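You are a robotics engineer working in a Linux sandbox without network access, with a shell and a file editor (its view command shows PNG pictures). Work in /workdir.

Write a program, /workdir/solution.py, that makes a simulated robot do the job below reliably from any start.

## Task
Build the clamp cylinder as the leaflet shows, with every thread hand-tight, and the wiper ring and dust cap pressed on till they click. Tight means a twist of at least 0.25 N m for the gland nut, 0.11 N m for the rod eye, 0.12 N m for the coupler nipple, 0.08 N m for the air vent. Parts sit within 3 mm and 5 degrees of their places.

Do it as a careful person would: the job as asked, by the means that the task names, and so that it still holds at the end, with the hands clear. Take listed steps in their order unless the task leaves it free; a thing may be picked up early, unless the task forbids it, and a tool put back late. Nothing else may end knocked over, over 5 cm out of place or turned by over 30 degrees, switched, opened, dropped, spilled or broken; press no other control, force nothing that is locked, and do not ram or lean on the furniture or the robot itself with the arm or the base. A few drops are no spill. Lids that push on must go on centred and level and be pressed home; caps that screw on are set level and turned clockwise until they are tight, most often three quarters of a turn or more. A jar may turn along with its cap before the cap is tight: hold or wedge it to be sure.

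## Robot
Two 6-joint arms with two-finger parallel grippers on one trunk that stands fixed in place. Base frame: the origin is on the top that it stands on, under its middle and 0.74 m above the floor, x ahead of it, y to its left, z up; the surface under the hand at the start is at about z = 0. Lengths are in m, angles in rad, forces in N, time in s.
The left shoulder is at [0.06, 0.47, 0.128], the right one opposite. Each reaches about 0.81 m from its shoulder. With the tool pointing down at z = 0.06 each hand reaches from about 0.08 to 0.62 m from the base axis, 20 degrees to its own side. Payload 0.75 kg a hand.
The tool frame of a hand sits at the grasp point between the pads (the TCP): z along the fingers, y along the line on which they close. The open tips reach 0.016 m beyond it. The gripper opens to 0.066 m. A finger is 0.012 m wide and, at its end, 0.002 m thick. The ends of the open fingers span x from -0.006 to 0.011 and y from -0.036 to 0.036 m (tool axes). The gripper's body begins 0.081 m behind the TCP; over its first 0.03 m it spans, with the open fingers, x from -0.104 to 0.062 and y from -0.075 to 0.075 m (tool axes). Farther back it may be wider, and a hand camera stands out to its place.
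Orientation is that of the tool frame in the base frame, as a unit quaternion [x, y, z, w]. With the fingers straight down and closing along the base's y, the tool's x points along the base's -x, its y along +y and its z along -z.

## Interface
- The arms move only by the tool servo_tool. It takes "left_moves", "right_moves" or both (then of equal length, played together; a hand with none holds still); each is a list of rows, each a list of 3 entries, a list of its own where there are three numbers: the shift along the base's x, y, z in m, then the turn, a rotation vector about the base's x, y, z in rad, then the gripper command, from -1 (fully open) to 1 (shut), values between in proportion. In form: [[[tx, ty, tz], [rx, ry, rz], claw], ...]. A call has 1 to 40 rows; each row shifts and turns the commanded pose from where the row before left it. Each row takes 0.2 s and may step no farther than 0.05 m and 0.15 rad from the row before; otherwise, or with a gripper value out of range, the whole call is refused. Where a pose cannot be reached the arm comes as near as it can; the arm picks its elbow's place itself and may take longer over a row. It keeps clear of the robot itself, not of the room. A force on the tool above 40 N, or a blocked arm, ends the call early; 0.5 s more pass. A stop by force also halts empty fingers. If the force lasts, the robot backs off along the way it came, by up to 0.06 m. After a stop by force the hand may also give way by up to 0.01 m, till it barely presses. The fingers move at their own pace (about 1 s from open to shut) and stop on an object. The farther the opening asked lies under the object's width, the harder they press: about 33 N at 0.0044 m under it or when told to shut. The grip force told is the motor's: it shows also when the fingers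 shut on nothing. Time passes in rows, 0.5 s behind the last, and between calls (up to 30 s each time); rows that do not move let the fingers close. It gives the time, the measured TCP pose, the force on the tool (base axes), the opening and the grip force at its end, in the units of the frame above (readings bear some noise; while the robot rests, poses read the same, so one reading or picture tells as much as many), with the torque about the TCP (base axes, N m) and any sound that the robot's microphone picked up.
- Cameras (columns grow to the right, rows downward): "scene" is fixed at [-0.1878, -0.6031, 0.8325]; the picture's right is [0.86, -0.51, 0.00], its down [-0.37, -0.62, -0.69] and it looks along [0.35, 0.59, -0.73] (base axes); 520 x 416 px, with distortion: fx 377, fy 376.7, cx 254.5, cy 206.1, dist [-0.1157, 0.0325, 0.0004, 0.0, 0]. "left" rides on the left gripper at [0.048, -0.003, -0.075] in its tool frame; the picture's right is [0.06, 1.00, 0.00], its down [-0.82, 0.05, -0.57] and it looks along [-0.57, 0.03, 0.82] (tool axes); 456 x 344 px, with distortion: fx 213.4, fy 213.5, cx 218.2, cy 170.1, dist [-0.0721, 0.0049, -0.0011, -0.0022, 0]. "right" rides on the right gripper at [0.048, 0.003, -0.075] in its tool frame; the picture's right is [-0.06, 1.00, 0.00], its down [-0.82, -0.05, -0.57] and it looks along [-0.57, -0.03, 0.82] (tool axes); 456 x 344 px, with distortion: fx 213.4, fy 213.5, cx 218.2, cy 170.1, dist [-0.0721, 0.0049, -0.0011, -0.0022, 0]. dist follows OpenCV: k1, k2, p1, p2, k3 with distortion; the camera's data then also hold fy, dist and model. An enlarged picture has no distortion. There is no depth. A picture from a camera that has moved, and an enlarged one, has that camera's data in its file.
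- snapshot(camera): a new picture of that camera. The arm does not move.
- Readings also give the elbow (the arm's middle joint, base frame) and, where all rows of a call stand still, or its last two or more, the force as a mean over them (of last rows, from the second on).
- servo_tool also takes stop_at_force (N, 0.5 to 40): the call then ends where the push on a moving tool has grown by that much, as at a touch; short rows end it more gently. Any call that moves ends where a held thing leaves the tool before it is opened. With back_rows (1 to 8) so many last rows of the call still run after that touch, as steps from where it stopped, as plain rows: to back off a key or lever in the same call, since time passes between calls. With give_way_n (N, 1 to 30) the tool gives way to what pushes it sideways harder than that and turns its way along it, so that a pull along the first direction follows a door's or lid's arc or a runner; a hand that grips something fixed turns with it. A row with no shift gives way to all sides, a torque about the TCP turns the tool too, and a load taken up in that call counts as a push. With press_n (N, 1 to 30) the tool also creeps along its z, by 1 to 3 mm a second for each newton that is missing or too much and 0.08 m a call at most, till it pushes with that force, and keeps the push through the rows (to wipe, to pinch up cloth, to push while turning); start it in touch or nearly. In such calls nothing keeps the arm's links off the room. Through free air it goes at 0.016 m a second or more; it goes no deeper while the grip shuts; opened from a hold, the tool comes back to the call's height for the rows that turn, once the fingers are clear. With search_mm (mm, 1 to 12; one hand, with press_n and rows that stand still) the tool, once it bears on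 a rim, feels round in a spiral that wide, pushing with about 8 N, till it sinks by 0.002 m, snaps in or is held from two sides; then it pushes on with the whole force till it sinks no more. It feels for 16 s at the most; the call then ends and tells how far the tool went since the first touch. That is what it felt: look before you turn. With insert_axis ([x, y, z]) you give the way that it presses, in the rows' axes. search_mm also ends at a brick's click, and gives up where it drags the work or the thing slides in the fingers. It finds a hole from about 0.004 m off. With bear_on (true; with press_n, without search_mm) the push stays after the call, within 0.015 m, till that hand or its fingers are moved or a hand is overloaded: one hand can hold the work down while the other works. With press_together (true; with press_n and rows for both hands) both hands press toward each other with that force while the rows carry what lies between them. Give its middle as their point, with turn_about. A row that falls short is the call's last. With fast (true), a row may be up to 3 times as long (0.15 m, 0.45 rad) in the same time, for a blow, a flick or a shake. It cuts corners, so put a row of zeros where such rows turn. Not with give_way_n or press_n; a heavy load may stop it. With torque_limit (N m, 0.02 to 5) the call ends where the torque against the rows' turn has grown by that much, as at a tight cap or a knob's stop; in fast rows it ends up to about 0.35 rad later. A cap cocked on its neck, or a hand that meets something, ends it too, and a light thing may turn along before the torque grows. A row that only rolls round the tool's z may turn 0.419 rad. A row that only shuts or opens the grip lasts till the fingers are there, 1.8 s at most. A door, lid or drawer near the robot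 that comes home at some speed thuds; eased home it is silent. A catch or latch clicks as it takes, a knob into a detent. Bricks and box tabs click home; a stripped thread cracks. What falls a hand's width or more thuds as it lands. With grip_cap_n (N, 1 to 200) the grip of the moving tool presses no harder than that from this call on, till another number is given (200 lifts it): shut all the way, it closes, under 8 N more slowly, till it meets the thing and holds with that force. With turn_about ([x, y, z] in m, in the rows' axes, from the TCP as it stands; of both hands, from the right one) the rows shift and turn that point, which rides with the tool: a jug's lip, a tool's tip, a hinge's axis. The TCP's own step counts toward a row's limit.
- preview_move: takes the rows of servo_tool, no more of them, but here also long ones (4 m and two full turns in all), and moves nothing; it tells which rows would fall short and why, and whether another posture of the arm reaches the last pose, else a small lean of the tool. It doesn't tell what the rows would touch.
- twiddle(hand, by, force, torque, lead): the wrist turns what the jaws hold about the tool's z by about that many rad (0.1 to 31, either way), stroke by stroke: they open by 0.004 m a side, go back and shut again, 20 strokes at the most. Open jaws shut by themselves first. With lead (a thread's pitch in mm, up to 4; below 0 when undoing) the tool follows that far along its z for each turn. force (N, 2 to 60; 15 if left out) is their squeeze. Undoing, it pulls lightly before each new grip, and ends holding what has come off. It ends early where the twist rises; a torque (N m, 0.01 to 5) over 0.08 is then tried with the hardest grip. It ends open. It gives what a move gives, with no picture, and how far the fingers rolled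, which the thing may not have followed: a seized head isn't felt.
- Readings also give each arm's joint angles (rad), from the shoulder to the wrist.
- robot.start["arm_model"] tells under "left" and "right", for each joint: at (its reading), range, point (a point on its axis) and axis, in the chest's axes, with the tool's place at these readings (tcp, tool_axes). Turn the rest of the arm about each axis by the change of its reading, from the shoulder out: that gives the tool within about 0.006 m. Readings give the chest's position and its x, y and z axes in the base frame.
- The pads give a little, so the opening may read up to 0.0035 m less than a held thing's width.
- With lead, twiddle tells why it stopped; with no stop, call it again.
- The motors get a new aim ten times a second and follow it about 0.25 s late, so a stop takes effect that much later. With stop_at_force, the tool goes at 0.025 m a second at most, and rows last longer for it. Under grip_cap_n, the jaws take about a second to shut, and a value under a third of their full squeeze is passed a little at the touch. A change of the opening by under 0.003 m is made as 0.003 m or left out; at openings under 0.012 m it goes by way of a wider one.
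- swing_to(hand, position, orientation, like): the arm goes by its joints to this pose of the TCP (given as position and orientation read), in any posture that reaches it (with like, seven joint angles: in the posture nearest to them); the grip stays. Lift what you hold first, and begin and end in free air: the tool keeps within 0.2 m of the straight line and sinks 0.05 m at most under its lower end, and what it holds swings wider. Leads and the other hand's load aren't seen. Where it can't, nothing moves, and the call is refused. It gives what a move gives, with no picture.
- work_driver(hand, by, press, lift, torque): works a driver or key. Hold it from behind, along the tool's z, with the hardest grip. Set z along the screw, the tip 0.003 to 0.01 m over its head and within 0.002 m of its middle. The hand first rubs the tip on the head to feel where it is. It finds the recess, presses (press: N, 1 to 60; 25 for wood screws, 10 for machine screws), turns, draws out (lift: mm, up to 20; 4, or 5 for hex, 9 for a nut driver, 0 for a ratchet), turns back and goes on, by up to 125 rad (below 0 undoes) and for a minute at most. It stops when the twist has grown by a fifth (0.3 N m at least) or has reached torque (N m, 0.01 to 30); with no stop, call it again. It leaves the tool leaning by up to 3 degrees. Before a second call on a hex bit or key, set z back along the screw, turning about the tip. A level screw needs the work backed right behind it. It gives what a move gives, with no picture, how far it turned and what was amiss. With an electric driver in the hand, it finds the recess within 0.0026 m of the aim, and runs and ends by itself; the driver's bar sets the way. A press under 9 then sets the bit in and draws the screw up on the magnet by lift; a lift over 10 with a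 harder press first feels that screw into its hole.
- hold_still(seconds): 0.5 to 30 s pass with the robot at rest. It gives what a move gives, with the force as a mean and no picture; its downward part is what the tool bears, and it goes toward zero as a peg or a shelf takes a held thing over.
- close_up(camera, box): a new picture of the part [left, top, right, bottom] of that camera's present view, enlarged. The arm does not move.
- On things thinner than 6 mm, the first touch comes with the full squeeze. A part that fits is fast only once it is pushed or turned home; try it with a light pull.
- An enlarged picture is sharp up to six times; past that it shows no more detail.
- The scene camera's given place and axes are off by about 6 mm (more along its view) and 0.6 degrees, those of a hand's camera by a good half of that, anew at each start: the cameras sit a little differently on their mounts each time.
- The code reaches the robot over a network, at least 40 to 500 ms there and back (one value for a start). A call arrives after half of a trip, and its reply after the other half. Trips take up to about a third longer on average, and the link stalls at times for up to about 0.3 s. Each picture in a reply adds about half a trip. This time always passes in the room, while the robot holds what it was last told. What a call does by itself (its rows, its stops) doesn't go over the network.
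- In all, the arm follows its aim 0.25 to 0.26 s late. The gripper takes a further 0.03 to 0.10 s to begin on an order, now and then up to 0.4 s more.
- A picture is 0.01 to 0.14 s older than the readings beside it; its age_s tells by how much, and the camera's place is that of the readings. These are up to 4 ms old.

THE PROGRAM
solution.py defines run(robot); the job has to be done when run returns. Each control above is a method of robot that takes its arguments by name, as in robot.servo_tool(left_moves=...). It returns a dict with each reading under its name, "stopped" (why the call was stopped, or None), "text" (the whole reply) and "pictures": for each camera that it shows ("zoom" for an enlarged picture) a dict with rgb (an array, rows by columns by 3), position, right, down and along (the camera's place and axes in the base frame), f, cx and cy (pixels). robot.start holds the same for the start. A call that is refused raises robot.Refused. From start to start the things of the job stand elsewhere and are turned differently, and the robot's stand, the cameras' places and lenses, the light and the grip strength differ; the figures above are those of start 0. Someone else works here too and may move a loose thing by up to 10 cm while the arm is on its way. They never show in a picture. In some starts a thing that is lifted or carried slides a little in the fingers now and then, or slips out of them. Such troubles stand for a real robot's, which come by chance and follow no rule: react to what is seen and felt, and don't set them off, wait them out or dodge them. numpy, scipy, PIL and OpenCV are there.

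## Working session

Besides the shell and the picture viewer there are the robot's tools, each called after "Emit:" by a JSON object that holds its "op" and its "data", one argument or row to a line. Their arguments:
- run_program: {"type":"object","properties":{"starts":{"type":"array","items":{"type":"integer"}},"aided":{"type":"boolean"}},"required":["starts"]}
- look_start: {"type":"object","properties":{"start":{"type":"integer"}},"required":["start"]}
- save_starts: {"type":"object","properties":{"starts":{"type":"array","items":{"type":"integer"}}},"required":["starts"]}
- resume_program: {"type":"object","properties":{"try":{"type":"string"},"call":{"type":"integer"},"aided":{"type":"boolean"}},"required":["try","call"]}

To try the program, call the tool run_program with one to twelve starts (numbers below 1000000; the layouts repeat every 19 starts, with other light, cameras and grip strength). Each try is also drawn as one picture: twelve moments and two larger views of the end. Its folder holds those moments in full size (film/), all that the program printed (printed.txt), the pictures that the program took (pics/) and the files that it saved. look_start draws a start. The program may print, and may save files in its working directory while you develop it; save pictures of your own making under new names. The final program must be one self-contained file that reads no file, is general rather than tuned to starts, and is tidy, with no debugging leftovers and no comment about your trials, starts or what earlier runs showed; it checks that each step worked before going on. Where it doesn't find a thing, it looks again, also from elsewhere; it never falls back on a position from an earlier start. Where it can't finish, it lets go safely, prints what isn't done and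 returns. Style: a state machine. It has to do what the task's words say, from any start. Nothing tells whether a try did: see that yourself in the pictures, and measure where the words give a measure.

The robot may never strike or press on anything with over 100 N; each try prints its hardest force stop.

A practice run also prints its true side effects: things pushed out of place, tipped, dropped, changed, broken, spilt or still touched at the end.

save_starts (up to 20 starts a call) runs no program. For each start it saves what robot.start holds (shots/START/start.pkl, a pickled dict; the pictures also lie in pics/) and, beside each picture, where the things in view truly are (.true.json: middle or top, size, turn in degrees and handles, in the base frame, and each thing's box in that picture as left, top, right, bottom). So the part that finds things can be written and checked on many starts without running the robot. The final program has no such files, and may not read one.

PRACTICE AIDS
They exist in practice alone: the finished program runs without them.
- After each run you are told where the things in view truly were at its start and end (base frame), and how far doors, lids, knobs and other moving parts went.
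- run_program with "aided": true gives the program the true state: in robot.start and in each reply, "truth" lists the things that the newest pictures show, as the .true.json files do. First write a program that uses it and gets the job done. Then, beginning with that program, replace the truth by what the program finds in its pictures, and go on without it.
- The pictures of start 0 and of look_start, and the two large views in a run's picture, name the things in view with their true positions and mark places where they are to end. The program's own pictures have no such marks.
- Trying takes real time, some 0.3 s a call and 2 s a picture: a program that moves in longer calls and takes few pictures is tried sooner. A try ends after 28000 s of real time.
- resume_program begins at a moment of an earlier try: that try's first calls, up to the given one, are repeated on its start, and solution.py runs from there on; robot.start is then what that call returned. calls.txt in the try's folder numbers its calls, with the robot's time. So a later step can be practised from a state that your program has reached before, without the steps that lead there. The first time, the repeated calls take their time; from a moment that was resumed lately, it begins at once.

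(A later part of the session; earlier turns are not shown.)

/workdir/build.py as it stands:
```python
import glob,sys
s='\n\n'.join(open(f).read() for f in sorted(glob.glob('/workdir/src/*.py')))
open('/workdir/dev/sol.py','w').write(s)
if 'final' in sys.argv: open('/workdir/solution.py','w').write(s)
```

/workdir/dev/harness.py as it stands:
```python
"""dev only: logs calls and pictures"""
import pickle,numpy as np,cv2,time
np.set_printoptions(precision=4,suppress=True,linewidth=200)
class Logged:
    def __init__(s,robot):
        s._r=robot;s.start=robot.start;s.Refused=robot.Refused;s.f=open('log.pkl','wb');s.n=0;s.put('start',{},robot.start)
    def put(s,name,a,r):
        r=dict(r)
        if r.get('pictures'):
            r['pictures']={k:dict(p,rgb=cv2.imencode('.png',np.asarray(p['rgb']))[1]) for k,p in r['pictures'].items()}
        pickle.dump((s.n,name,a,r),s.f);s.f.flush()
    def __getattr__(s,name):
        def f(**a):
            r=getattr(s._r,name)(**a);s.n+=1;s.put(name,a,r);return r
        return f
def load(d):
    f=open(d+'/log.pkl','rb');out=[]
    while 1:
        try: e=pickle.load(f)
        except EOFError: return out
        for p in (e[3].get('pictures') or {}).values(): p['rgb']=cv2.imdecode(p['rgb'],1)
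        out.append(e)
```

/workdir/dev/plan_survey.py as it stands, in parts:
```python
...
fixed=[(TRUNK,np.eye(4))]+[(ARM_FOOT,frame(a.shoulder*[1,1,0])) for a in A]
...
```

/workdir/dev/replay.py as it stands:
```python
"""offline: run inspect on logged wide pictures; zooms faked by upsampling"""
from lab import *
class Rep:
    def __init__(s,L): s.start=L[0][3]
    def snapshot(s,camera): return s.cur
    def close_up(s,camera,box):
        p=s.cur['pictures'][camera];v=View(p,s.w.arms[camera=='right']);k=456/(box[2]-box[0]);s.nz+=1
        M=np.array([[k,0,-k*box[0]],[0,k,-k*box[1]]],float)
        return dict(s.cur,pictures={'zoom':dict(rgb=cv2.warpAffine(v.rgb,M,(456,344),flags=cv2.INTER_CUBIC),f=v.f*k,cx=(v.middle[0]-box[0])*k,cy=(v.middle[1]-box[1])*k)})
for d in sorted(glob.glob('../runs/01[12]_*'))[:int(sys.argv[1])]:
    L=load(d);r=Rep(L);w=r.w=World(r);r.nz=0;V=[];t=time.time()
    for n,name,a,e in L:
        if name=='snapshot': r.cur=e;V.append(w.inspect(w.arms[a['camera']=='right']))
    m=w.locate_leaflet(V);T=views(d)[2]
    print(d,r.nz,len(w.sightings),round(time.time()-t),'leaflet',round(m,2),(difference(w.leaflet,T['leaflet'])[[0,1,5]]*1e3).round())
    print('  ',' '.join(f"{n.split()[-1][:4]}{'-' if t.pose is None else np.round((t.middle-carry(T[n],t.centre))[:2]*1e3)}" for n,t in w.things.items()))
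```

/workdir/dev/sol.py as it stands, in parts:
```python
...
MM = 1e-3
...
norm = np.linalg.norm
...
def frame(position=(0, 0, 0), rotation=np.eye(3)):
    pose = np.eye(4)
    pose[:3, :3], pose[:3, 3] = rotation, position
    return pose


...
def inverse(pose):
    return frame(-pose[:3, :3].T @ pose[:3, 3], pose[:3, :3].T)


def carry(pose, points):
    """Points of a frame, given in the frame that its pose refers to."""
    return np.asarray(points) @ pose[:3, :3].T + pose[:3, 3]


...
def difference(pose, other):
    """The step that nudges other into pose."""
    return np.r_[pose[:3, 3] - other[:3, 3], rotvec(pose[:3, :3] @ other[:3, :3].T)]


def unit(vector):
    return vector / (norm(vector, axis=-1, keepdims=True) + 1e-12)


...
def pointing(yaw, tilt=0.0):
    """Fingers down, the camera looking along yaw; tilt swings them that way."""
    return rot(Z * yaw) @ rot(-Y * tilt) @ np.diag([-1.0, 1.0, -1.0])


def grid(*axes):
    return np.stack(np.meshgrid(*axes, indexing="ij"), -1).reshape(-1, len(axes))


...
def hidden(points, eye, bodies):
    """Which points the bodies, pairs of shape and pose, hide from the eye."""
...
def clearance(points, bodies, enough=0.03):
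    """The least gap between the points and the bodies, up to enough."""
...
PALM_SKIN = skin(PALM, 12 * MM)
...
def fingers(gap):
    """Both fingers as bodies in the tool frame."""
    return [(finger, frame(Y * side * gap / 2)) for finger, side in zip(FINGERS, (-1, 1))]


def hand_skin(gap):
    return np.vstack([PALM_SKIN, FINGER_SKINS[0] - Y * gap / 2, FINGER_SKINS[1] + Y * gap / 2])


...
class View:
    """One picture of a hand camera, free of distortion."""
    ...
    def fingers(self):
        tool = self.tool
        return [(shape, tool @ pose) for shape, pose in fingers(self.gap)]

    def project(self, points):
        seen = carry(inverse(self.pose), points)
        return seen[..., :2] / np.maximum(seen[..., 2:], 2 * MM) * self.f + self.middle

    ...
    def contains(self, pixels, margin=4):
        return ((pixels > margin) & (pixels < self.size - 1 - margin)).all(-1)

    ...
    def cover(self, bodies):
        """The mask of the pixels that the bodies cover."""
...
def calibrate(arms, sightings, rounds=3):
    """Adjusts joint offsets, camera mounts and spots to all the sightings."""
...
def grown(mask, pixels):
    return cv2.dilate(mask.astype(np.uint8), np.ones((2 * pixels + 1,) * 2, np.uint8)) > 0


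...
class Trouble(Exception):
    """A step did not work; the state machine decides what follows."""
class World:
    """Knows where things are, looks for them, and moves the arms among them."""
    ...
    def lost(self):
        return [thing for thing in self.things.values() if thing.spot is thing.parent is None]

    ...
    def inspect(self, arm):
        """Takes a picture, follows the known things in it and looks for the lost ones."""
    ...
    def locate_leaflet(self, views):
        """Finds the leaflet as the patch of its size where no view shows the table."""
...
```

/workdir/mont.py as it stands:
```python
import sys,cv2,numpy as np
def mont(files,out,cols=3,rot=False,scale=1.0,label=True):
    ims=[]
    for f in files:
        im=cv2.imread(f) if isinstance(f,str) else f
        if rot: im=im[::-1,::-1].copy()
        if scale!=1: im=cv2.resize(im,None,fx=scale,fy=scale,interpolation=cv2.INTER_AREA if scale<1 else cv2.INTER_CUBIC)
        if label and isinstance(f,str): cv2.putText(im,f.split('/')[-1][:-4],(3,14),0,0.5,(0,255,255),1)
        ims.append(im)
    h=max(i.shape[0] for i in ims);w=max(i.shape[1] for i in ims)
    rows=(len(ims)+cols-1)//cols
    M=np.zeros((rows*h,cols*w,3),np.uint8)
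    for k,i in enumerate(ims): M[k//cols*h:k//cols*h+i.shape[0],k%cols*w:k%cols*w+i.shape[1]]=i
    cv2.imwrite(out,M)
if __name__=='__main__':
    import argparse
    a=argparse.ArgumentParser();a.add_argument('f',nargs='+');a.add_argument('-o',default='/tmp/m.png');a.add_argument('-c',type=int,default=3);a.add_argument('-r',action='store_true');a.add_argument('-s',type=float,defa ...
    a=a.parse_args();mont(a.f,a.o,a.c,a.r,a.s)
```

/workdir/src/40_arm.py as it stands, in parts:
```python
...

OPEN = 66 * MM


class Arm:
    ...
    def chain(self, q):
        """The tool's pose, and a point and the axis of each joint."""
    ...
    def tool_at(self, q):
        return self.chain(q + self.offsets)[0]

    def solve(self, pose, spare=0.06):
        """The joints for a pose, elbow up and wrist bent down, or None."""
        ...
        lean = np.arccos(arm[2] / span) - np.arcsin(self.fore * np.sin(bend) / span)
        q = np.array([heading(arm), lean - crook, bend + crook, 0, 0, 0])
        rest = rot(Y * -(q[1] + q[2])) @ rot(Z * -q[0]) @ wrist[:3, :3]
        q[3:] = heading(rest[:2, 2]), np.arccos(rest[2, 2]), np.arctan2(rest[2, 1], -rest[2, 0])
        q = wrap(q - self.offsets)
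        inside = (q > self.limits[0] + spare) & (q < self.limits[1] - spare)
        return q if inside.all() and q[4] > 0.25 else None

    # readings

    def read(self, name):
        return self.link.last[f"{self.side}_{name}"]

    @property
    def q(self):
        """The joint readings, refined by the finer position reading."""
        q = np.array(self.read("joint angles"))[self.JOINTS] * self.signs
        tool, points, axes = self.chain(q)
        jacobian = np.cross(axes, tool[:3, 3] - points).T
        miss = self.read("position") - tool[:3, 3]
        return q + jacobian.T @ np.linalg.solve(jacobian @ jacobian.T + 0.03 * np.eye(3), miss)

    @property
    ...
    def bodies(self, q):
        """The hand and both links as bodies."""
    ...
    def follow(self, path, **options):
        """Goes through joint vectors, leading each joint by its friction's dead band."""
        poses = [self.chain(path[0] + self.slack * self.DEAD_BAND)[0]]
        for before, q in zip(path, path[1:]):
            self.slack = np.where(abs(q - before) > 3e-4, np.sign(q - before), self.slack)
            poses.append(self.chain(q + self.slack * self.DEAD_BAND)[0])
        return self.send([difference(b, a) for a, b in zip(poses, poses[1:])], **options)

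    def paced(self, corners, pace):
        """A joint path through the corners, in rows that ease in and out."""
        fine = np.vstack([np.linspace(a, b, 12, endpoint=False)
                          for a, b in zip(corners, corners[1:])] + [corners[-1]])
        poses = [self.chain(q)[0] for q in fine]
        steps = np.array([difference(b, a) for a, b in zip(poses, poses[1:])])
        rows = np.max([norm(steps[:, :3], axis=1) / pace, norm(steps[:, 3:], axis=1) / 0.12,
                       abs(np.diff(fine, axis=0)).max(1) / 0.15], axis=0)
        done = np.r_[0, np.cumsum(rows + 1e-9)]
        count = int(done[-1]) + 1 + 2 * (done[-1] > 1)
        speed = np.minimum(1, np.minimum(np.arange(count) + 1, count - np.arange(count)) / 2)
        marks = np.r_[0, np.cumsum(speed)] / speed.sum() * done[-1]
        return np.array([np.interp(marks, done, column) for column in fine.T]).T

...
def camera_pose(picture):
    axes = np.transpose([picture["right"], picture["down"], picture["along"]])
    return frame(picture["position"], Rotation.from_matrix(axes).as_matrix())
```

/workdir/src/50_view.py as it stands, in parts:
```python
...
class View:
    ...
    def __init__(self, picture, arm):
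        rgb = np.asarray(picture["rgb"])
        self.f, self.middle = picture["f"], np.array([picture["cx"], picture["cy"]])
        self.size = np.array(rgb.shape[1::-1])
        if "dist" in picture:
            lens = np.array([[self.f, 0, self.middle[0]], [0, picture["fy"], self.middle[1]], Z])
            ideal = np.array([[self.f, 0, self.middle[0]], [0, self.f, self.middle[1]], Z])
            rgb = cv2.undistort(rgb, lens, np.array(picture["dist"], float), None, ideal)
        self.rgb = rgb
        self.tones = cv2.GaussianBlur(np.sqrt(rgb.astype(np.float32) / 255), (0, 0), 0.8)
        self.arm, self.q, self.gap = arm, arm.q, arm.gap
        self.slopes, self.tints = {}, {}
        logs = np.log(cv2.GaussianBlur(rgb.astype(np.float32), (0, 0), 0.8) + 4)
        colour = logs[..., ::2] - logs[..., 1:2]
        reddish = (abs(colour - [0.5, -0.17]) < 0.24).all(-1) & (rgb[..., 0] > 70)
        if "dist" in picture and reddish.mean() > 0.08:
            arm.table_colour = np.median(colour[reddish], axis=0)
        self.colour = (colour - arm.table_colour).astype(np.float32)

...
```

```bash
cd /workdir && python3 - <<'EOF'
p='src/40_arm.py';s=open(p).read()
s=s.replace('''    @property
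    def tool(self):''','''    def q_of(self, picture):
        """The joints at which a picture of the hand's camera was taken."""
        q, goal = self.q, camera_pose(picture) @ inverse(self.given_mount)
        for _ in range(2):
            tool, points, axes = self.chain(q)
            jacobian = np.c_[np.cross(axes, tool[:3, 3] - points), axes].T
            q = q + np.linalg.lstsq(jacobian, difference(goal, tool), rcond=1e-3)[0]
        return q

    @property
    def tool(self):''')
open(p,'w').write(s)
p='src/50_view.py';s=open(p).read()
s=s.replace("arm, arm.q, arm.gap","arm, arm.q_of(picture), arm.gap")
open(p,'w').write(s)
EOF
python3 build.py; cd dev; sed -i "s/^        if name=='snapshot': r.cur/        w.link.last.update(e)\n&/" replay.py; python3 replay.py 8
```

```text
Traceback (most recent call last):
  File "/workdir/dev/replay.py", line 14, in <module>
    if name=='snapshot': r.cur=e;V.append(w.inspect(w.arms[a['camera']=='right']))
                                          ~~~~~~~~~^^^^^^^^^^^^^^^^^^^^^^^^^^^^^^
  File "/workdir/dev/sol.py", line 968, in inspect
    thing, fit = self.identify(view, tint, pixels, noted)
                 ~~~~~~~~~~~~~^^^^^^^^^^^^^^^^^^^^^^^^^^^
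  File "/workdir/dev/sol.py", line 999, in identify
    close = self.close_up(view.arm, view.on_level(pixels, 0.02), 15 * MM)
  File "/workdir/dev/sol.py", line 929, in close_up
    return View(self.link.call("close_up", camera=arm.side, box=corners)["pictures"]["zoom"], arm)
  File "/workdir/dev/sol.py", line 513, in __init__
    self.arm, self.q, self.gap = arm, arm.q_of(picture), arm.gap
                                      ~~~~~~~~^^^^^^^^^
  File "/workdir/dev/sol.py", line 411, in q_of
    q, goal = self.q, camera_pose(picture) @ inverse(self.given_mount)
                      ~~~~~~~~~~~^^^^^^^^^
  File "/workdir/dev/sol.py", line 489, in camera_pose
    axes = np.transpose([picture["right"], picture["down"], picture["along"]])
                         ~~~~~~~^^^^^^^^^
KeyError: 'right'
```

```bash
cd /workdir/dev; sed -i "s/pictures={'zoom':dict(rgb=/pictures={'zoom':dict({k:p[k] for k in('position','right','down','along')},rgb=/" replay.py; python3 replay.py 8
```

```text
../runs/011_start0 34 80 31 leaflet 0.83 [-1.  1. 17.]
   body[-1.  1.] hold[-0.  0.] vent- nipp[-43. 540.] eye[-2.  0.] cap[0. 1.] rod[-0.  4.] tube[-1.  2.] spri[-3.  3.] bush[-2.  3.] seal[-3.  1.] nut[0. 1.] ring[-0.  0.]
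../runs/012_start1 63 79 48 leaflet 0.78 [  1.  -5. -17.]
   body[-1. -5.] hold[-2. -2.] vent- nipp[ 174. -338.] eye[-1. -1.] cap[-2. -3.] rod- tube[-2. -1.] spri[-2.  2.] bush[-1.  2.] seal[-1.  1.] nut[-1. -3.] ring[-3. -3.]
../runs/012_start11 43 75 29 leaflet 0.83 [3. 6. 0.]
   body[4. 1.] hold[ 6. -0.] vent- nipp- eye[6. 3.] cap[ 6. -0.] rod[2. 0.] tube[-0. -1.] spri[0. 2.] bush[ 1. -1.] seal[0. 0.] nut[6. 1.] ring[3. 0.]
../runs/012_start12 54 88 39 leaflet 0.87 [3. 3. 0.]
   body[3. 2.] hold[4. 1.] vent- nipp- eye[269. 257.] cap[5. 1.] rod[4. 3.] tube[3. 3.] spri[2. 1.] bush[1. 0.] seal[3. 2.] nut[3. 1.] ring[-316.   -4.]
../runs/012_start13 51 78 37 leaflet 0.79 [2. 2. 0.]
   body[5. 1.] hold[ 6. -1.] vent- nipp- eye[163. 328.] cap[7. 0.] rod[4. 2.] tube[1. 2.] spri[  7. -12.] bush[ 4. -1.] seal[3. 1.] nut[ 6. -0.] ring[ 6. -0.]
../runs/012_start17 69 82 40 leaflet 0.81 [-7.  6. 17.]
   body[-2.  3.] hold[-1.  0.] vent[-3.  2.] nipp- eye[-2.  2.] cap[-0.  0.] rod[-5.  2.] tube[-5.  4.] spri[-7.  1.] bush[-8.  4.] seal[-6.  5.] nut[-0.  1.] ring[0. 4.]
../runs/012_start5 65 83 38 leaflet 0.82 [  1.   1. -17.]
   body[-0. -1.] hold[-0. -0.] vent- nipp- eye[-1. -1.] cap[ 0. -0.] rod[-1. -1.] tube[-1.  0.] spri[ 0. -1.] bush[-0. -1.] seal[-0. -0.] nut[-0. -0.] ring[-1. -1.]
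../runs/012_start8 44 89 29 leaflet 0.76 [-7.  0. 17.]
   body[-4. -2.] hold[ 0. -0.] vent[2. 1.] nipp- eye[ 1. -1.] cap[-3. -0.] rod[-4. -0.] tube[-2.  1.] spri[-3.  6.] bush[-6.  1.] seal[-3.  1.] nut[-1.  0.] ring[-178.  355.]
```

```bash
cd /workdir && cat >> src/65_world.py <<'EOF'

    def survey(self):
        """Looks over the whole table with both hands, which also calibrates them."""
        for arm in self.arms:
            arm.follow(arm.paced([arm.q, arm.aloft(arm.q[0], 0.28), arm.aloft(0, 0.25)], FAST))
        cells, views = self.table_cells(), []
        for arm in self.arms:
            wanted = np.where(cells[:, 1] * np.sign(arm.shoulder[1]) > -0.1, 1, 0.15)
            tour = list(itertools.islice(self.outlooks(arm, cells, wanted), 9))
            while tour:
                self.go(arm, tour.pop(np.argmin([abs(q - arm.q).max() for q in tour])))
                views.append(self.inspect(arm))
            self.park(arm)
        calibrate(self.arms, self.sightings, 5)
        self.locate_leaflet(views)

    def table_cells(self):
        cells = grid(np.arange(-0.06, 0.54, 0.03), np.arange(-0.57, 0.58, 0.03), [0.005])
        return cells[~hidden(cells, Z, [(shape, pose) for shape, pose in self.fixed[1:]])]

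    def outlooks(self, arm, cells, wanted):
        """High postures, each chosen to show much of what the earlier ones did not."""
        view = View(self.link.robot.start["pictures"][arm.side], arm)
        free, options, chosen = ~grown(view.cover(view.fingers()), 15), [], []
        screens, inward = self.bodies(), -np.sign(arm.shoulder[1])
        for waist, radius, yaw, tilt in grid(np.radians(np.arange(-15, 80, 15)), (0.2, 0.28, 0.36, 0.44),
                                             np.radians(np.arange(-150, 151, 30)), (-0.35, 0, 0.3)):
            view.q = arm.aloft(waist * inward, radius, yaw, tilt)
            if view.q is None or clearance(carry(view.tool, PALM_SKIN), self.fixed, 0.06) < 0.05:
                continue
            pixels, eye = view.project(cells), view.pose[:3, 3]
            shown = view.contains(pixels, 25) & (unit(eye - cells)[:, 2] > 0.75)
            shown[shown] = free[tuple(pixels[shown, ::-1].astype(int).T)]
            options.append((view.q, eye, shown))
        while options:
            q = chosen[-1] if chosen else arm.q
            merits = [(wanted[shown] ** 2).sum() / (1 + 0.1 * abs(option - q).max())
                      * (1 + 0.4 * min([1.5] + [abs(option - old)[3:].max() for old in chosen]))
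                      for option, _, shown in options]
            q, eye, shown = options.pop(np.argmax(merits))
            shown[shown] = ~hidden(cells[shown], eye, screens)
            wanted = np.where(shown, 0.4 * wanted, wanted)
            chosen.append(q)
            yield q

    # moving

    def load(self, arm):
        return next((thing for thing in self.things.values() if thing.parent is arm), None)

    def obstacles(self, arm, without=()):
        others = [body for other in self.arms if other is not arm for body in other.bodies(other.q)]
        return self.bodies(without) + others

    def room(self, arm, q, obstacles, gap=None, loaded=True):
        """How much room hand, load and forearm have at a posture, up to 3 cm."""
        tool, joints, _ = arm.chain(q + arm.offsets)
        points, load = hand_skin(arm.gap if gap is None else gap), self.load(arm)
        if load and loaded:
            points = np.vstack([points, carry(load.local, load.points)])
        points = carry(tool, points)
        floor = 0.265 if self.leaflet is None else 0
        forearm = clearance(np.linspace(joints[2], joints[3], 8), obstacles, 0.07) - 0.04
        return min(clearance(points, obstacles), points[:, 2].min() - floor, forearm)

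    def route(self, arm, goal):
        """Joint vectors that lead to a goal by the shortest way with room to spare."""
        obstacles, start = self.obstacles(arm), arm.q
        ends = min(self.room(arm, q, obstacles) for q in (start, goal))
        best = np.inf, None
        for height, radius in ((0, 1), (0.09, 1), (0.14, 1), (0.19, 1), (0.24, 1), (0.31, 1),
                               (0.31, 0.36), (0.33, 0.26)):
            up, down = (arm.rising(q, height, radius) for q in (start, goal))
            count = 3 + int(abs(down[-1] - up[-1]) @ [25, 25, 25, 10, 10, 6])
            across = list(np.linspace(up[-1], down[-1], count))
            path = up + across[1:-1] + down[::-1]
            cost = abs(np.diff(path, axis=0) * [2, 2, 2, 1, 1, 0.3]).max(1).sum()
            if cost >= best[0]:
                continue
            tight = min(self.room(arm, q, obstacles) for q in across)
            least = min([tight] + [self.room(arm, q, obstacles) for q in up + down])
            cost += 150 * (0.03 - tight)
            if least > min(8 * MM, ends - 1.5 * MM) and cost < best[0]:
                best = cost, path
        if best[1] is None:
            raise Trouble("no free way for the arm")
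        return best[1]

    def go(self, arm, goal):
        """Moves through free air to a posture."""
        for _ in range(3):
            stop = arm.follow(arm.paced(self.route(arm, goal), FAST))
            if not stop and norm(difference(arm.tool, arm.tool_at(goal)) * [1, 1, 1, .2, .2, .2]) < 0.015:
                return
        raise Trouble(f"the {arm.side} arm did not get there")

    def park(self, arm):
        self.go(arm, arm.aloft(0, 0.25))
EOF
python3 - <<'EOF'
p='/workdir/src/40_arm.py';s=open(p).read()
s=s.replace('''OPEN = 66 * MM
''','''OPEN = 66 * MM
FAST, SLOW = 35 * MM, 8 * MM    # ways per row
''')
s=s.replace('''    # readings
''','''    def aloft(self, waist, radius, yaw=0.0, tilt=0.0):
        """A posture with the fingers above all that stands on the table."""
        place = self.shoulder * [1, 1, 0] + [radius * np.cos(waist), radius * np.sin(waist), 0.31]
        return self.solve(frame(place, pointing(waist + yaw, tilt)), 0.15)

    def rising(self, q, height, radius):
        """Postures that lift the hand straight up, drawing it in where that is needed."""
        path, pose = [q], self.tool_at(q)
        while len(path) < 40:
            inward = (self.shoulder - pose[:3, 3]) * [1, 1, 0]
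            lift = min(15 * MM, height - pose[2, 3])
            if lift < MM and norm(inward) < radius:
                break
            steps = [Z * lift, Z * lift + unit(inward) * 15 * MM] if lift >= MM else []
            for step in steps + [unit(inward) * 15 * MM]:
                q = self.solve(frame(step) @ pose, 0.03)
                if q is not None and abs(q - path[-1]).max() < 0.5:
                    break
            else:
                break
            pose = frame(step) @ pose
            path.append(q)
        return path

    # readings
''')
s=s.replace('''        fine = np.vstack([np.linspace(a, b, 12, endpoint=False)
''','''        fine = np.vstack([np.linspace(a, b, 1 + int(20 * abs(b - a).max()), endpoint=False)
''')
open(p,'w').write(s)
EOF
python3 build.py; cat >> dev/harness.py <<'EOF'
def spy_match(sol):
    m0=sol.match
    def m(view,thing,guesses,*a):
        f=m0(view,thing,guesses,*a)
        if view.f>220: print('   zoom',view.arm.link.robot.n,thing.name,'-' if f is None else f'q{f.quality:.2f} e{f.score:.2f} n{f.count} {sol.carry(f.pose,thing.centre).round(3)}')
        return f
    sol.match=m
EOF
cat > solution.py <<'EOF'
import sys; sys.path.insert(0,'/workdir/dev')
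import sol
from sol import *
from harness import *
def run(robot):
    spy_match(sol);t=time.process_time()
    w=World(Logged(robot));w.survey()
    pickle.dump(([(a.offsets,a.mount) for a in w.arms],{n:s.pose for n,s in w.things.items()}),open('cal.pkl','wb'))
    print('\n'*30,'lost',[str(t) for t in w.lost()],len(w.sightings),time.process_time()-t)
EOF
```

```text
(no output)
```

Emit:
{"op": "run_program", "data": {
  "starts": [6],
  "aided": true
}}

```text
start 6: the program ran to its end; ended at 130 s after 67 calls; force stops 0; side effects: none; picture: runs/013_start6/film.png
truly, at the start (base frame, m): cylinder body middle [0.274, -0.076, 0.056], turned 122.0 degrees; piston rod middle [0.043, 0.328, 0.08], turned -54.0 degrees; stop tube middle [0.085, 0.16, 0.015], turned 82.0 degrees; return spring middle [0.153, 0.185, 0.027], turned -119.0 degrees; guide bush middle [0.23, 0.213, 0.011], turned 89.0 degrees; rod seal middle [0.15, 0.071, 0.004], turned -134.0 degrees; coupler nipple middle [0.137, -0.262, 0.012], turned -179.0 degrees; air vent middle [0.132, 0.013, 0.009], turned -70.0 degrees; dust cap middle [0.073, -0.156, 0.011], turned -160.0 degrees; gland nut middle [0.193, -0.345, 0.02], turned 13.0 degrees; wiper ring middle [0.005, -0.276, 0.006], turned 90.0 degrees; rod eye middle [0.258, -0.244, 0.011], turned 11.0 degrees; leaflet middle [0.478, 0.107, 0.133], turned -88.0 degrees; fitting holder middle [0.099, -0.258, 0.01], turned -90.0 degrees
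truly, at the end (base frame, m): cylinder body middle [0.274, -0.076, 0.056], turned 122.0 degrees; piston rod middle [0.043, 0.328, 0.08], turned -54.0 degrees; stop tube middle [0.085, 0.16, 0.015], turned 82.0 degrees; return spring middle [0.153, 0.185, 0.027], turned -119.0 degrees; guide bush middle [0.23, 0.213, 0.011], turned 89.0 degrees; rod seal middle [0.15, 0.071, 0.004], turned -134.0 degrees; coupler nipple middle [0.137, -0.262, 0.012], turned -179.0 degrees; air vent middle [0.132, 0.013, 0.009], turned -70.0 degrees; dust cap middle [0.073, -0.156, 0.011], turned -160.0 degrees; gland nut middle [0.193, -0.345, 0.02], turned 13.0 degrees; wiper ring middle [0.005, -0.276, 0.006], turned 90.0 degrees; rod eye middle [0.258, -0.244, 0.011], turned 11.0 degrees; fitting holder middle [0.099, -0.258, 0.01], turned -90.0 degrees
ipple q0.29 e0.15 n207 [0.043 0.336 0.009]
   zoom 20 rod eye q0.39 e0.26 n168 [0.047 0.343 0.012]
   zoom 20 stop tube q0.36 e0.25 n137 [0.04  0.332 0.015]
   zoom 20 wiper ring q0.39 e0.29 n158 [0.039 0.338 0.007]
   zoom 21 coupler nipple q0.14 e0.10 n176 [0.152 0.075 0.008]
   zoom 22 coupler nipple q0.30 e0.17 n120 [ 0.01  -0.265  0.01 ]
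   zoom 22 wiper ring q0.66 e0.73 n102 [ 0.005 -0.269  0.006]
   zoom 25 rod eye q0.30 e0.15 n104 [ 0.419 -0.098  0.011]
   zoom 25 piston rod q0.13 e0.07 n118 [ 0.393 -0.07   0.08 ]
   zoom 25 gland nut q0.05 e0.02 n169 [ 0.439 -0.092  0.019]
   zoom 26 coupler nipple q0.28 e0.14 n124 [ 0.265 -0.259  0.011]
   zoom 26 rod eye q0.56 e0.48 n160 [ 0.265 -0.248  0.011]
   zoom 26 piston rod q0.08 e0.04 n185 [ 0.244 -0.174  0.08 ]
   zoom 26 stop tube q0.26 e0.11 n99 [ 0.267 -0.25   0.015]
   zoom 26 gland nut q0.12 e0.07 n271 [ 0.26 -0.24  0.02]
   zoom 26 wiper ring q0.49 e0.31 n122 [ 0.268 -0.261  0.006]
   zoom 27 coupler nipple -
   zoom 27 piston rod -
   zoom 27 stop tube -
   zoom 27 wiper ring -
   zoom 28 coupler nipple q0.13 e0.13 n170 [0.15  0.078 0.011]
   zoom 28 wiper ring q0.28 e0.39 n121 [0.152 0.073 0.006]
   zoom 31 coupler nipple q0.25 e0.13 n124 [ 0.21  -0.371  0.011]
   zoom 31 rod eye q0.28 e0.14 n132 [ 0.192 -0.378  0.011]
   zoom 31 piston rod q0.05 e0.08 n188 [ 0.174 -0.318  0.08 ]
   zoom 31 stop tube q0.12 e0.03 n96 [ 0.176 -0.36   0.015]
   zoom 31 gland nut q0.73 e0.86 n266 [ 0.193 -0.346  0.021]
   zoom 31 wiper ring q0.21 e0.19 n119 [ 0.197 -0.367  0.006]
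   zoom 32 coupler nipple q0.22 e0.11 n148 [0.036 0.328 0.011]
   zoom 32 stop tube q0.36 e0.27 n114 [0.039 0.319 0.015]
   zoom 32 wiper ring q0.38 e0.28 n139 [0.035 0.33  0.006]
   zoom 33 coupler nipple q0.54 e0.48 n140 [ 0.135 -0.264  0.011]
   zoom 33 wiper ring q0.12 e0.03 n130 [ 0.13  -0.273  0.006]
   zoom 40 rod eye q0.28 e0.21 n68 [0.395 0.029 0.011]
   zoom 40 piston rod q0.14 e0.09 n92 [0.398 0.034 0.08 ]
   zoom 40 gland nut q0.12 e0.08 n139 [0.406 0.036 0.019]
   zoom 41 fitting holder q0.69 e0.55 n241 [ 0.098 -0.273  0.011]
   zoom 44 coupler nipple q0.27 e0.14 n172 [0.044 0.33  0.011]
   zoom 44 rod eye q0.39 e0.29 n182 [0.046 0.336 0.011]
   zoom 44 piston rod q0.73 e0.80 n265 [0.04  0.331 0.081]
   zoom 44 stop tube q0.41 e0.31 n135 [0.037 0.325 0.015]
   zoom 44 gland nut q0.13 e0.05 n370 [0.033 0.334 0.02 ]
   zoom 44 wiper ring q0.46 e0.33 n144 [0.038 0.332 0.006]






























 lost [] 94 24.550080075
```

```bash
cd /workdir && python3 mont.py runs/013_start6/pics/*zoom.png -c 7 -s 0.55 -o /tmp/a.png; grep -c zoom runs/013_start6/printed.txt; awk '/zoom/{if($2!=p){print l; l=""}; p=$2; if ($0 ~ /q0.[4-9]/) l=l" |"$0}END{print l}' runs/013_start6/printed.txt | sed 's/   zoom//g' | grep . | cut -c1-200
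```

```text
76
 | 6 cylinder body q0.80 e0.83 n489 [ 0.27  -0.084  0.063]
 | 10 stop tube q0.82 e0.94 n120 [0.083 0.151 0.011] | 10 wiper ring q0.40 e0.26 n137 [0.081 0.149 0.009]
 | 12 return spring q0.84 e0.82 n192 [0.152 0.176 0.025]
 | 13 rod seal q0.84 e0.95 n111 [0.147 0.06  0.001]
 | 14 dust cap q0.94 e0.89 n74 [ 0.066 -0.171  0.014]
 | 15 guide bush q0.66 e0.94 n158 [0.227 0.202 0.   ]
 | 16 air vent q0.74 e0.62 n100 [0.129 0.003 0.009]
 | 22 wiper ring q0.66 e0.73 n102 [ 0.005 -0.269  0.006]
 | 26 rod eye q0.56 e0.48 n160 [ 0.265 -0.248  0.011] | 26 wiper ring q0.49 e0.31 n122 [ 0.268 -0.261  0.006]
 | 31 gland nut q0.73 e0.86 n266 [ 0.193 -0.346  0.021]
 | 33 coupler nipple q0.54 e0.48 n140 [ 0.135 -0.264  0.011]
 | 41 fitting holder q0.69 e0.55 n241 [ 0.098 -0.273  0.011]
 | 44 piston rod q0.73 e0.80 n265 [0.04  0.331 0.081] | 44 stop tube q0.41 e0.31 n135 [0.037 0.325 0.015] | 44 wiper ring q0.46 e0.33 n144 [0.038 0.332 0.006]
```

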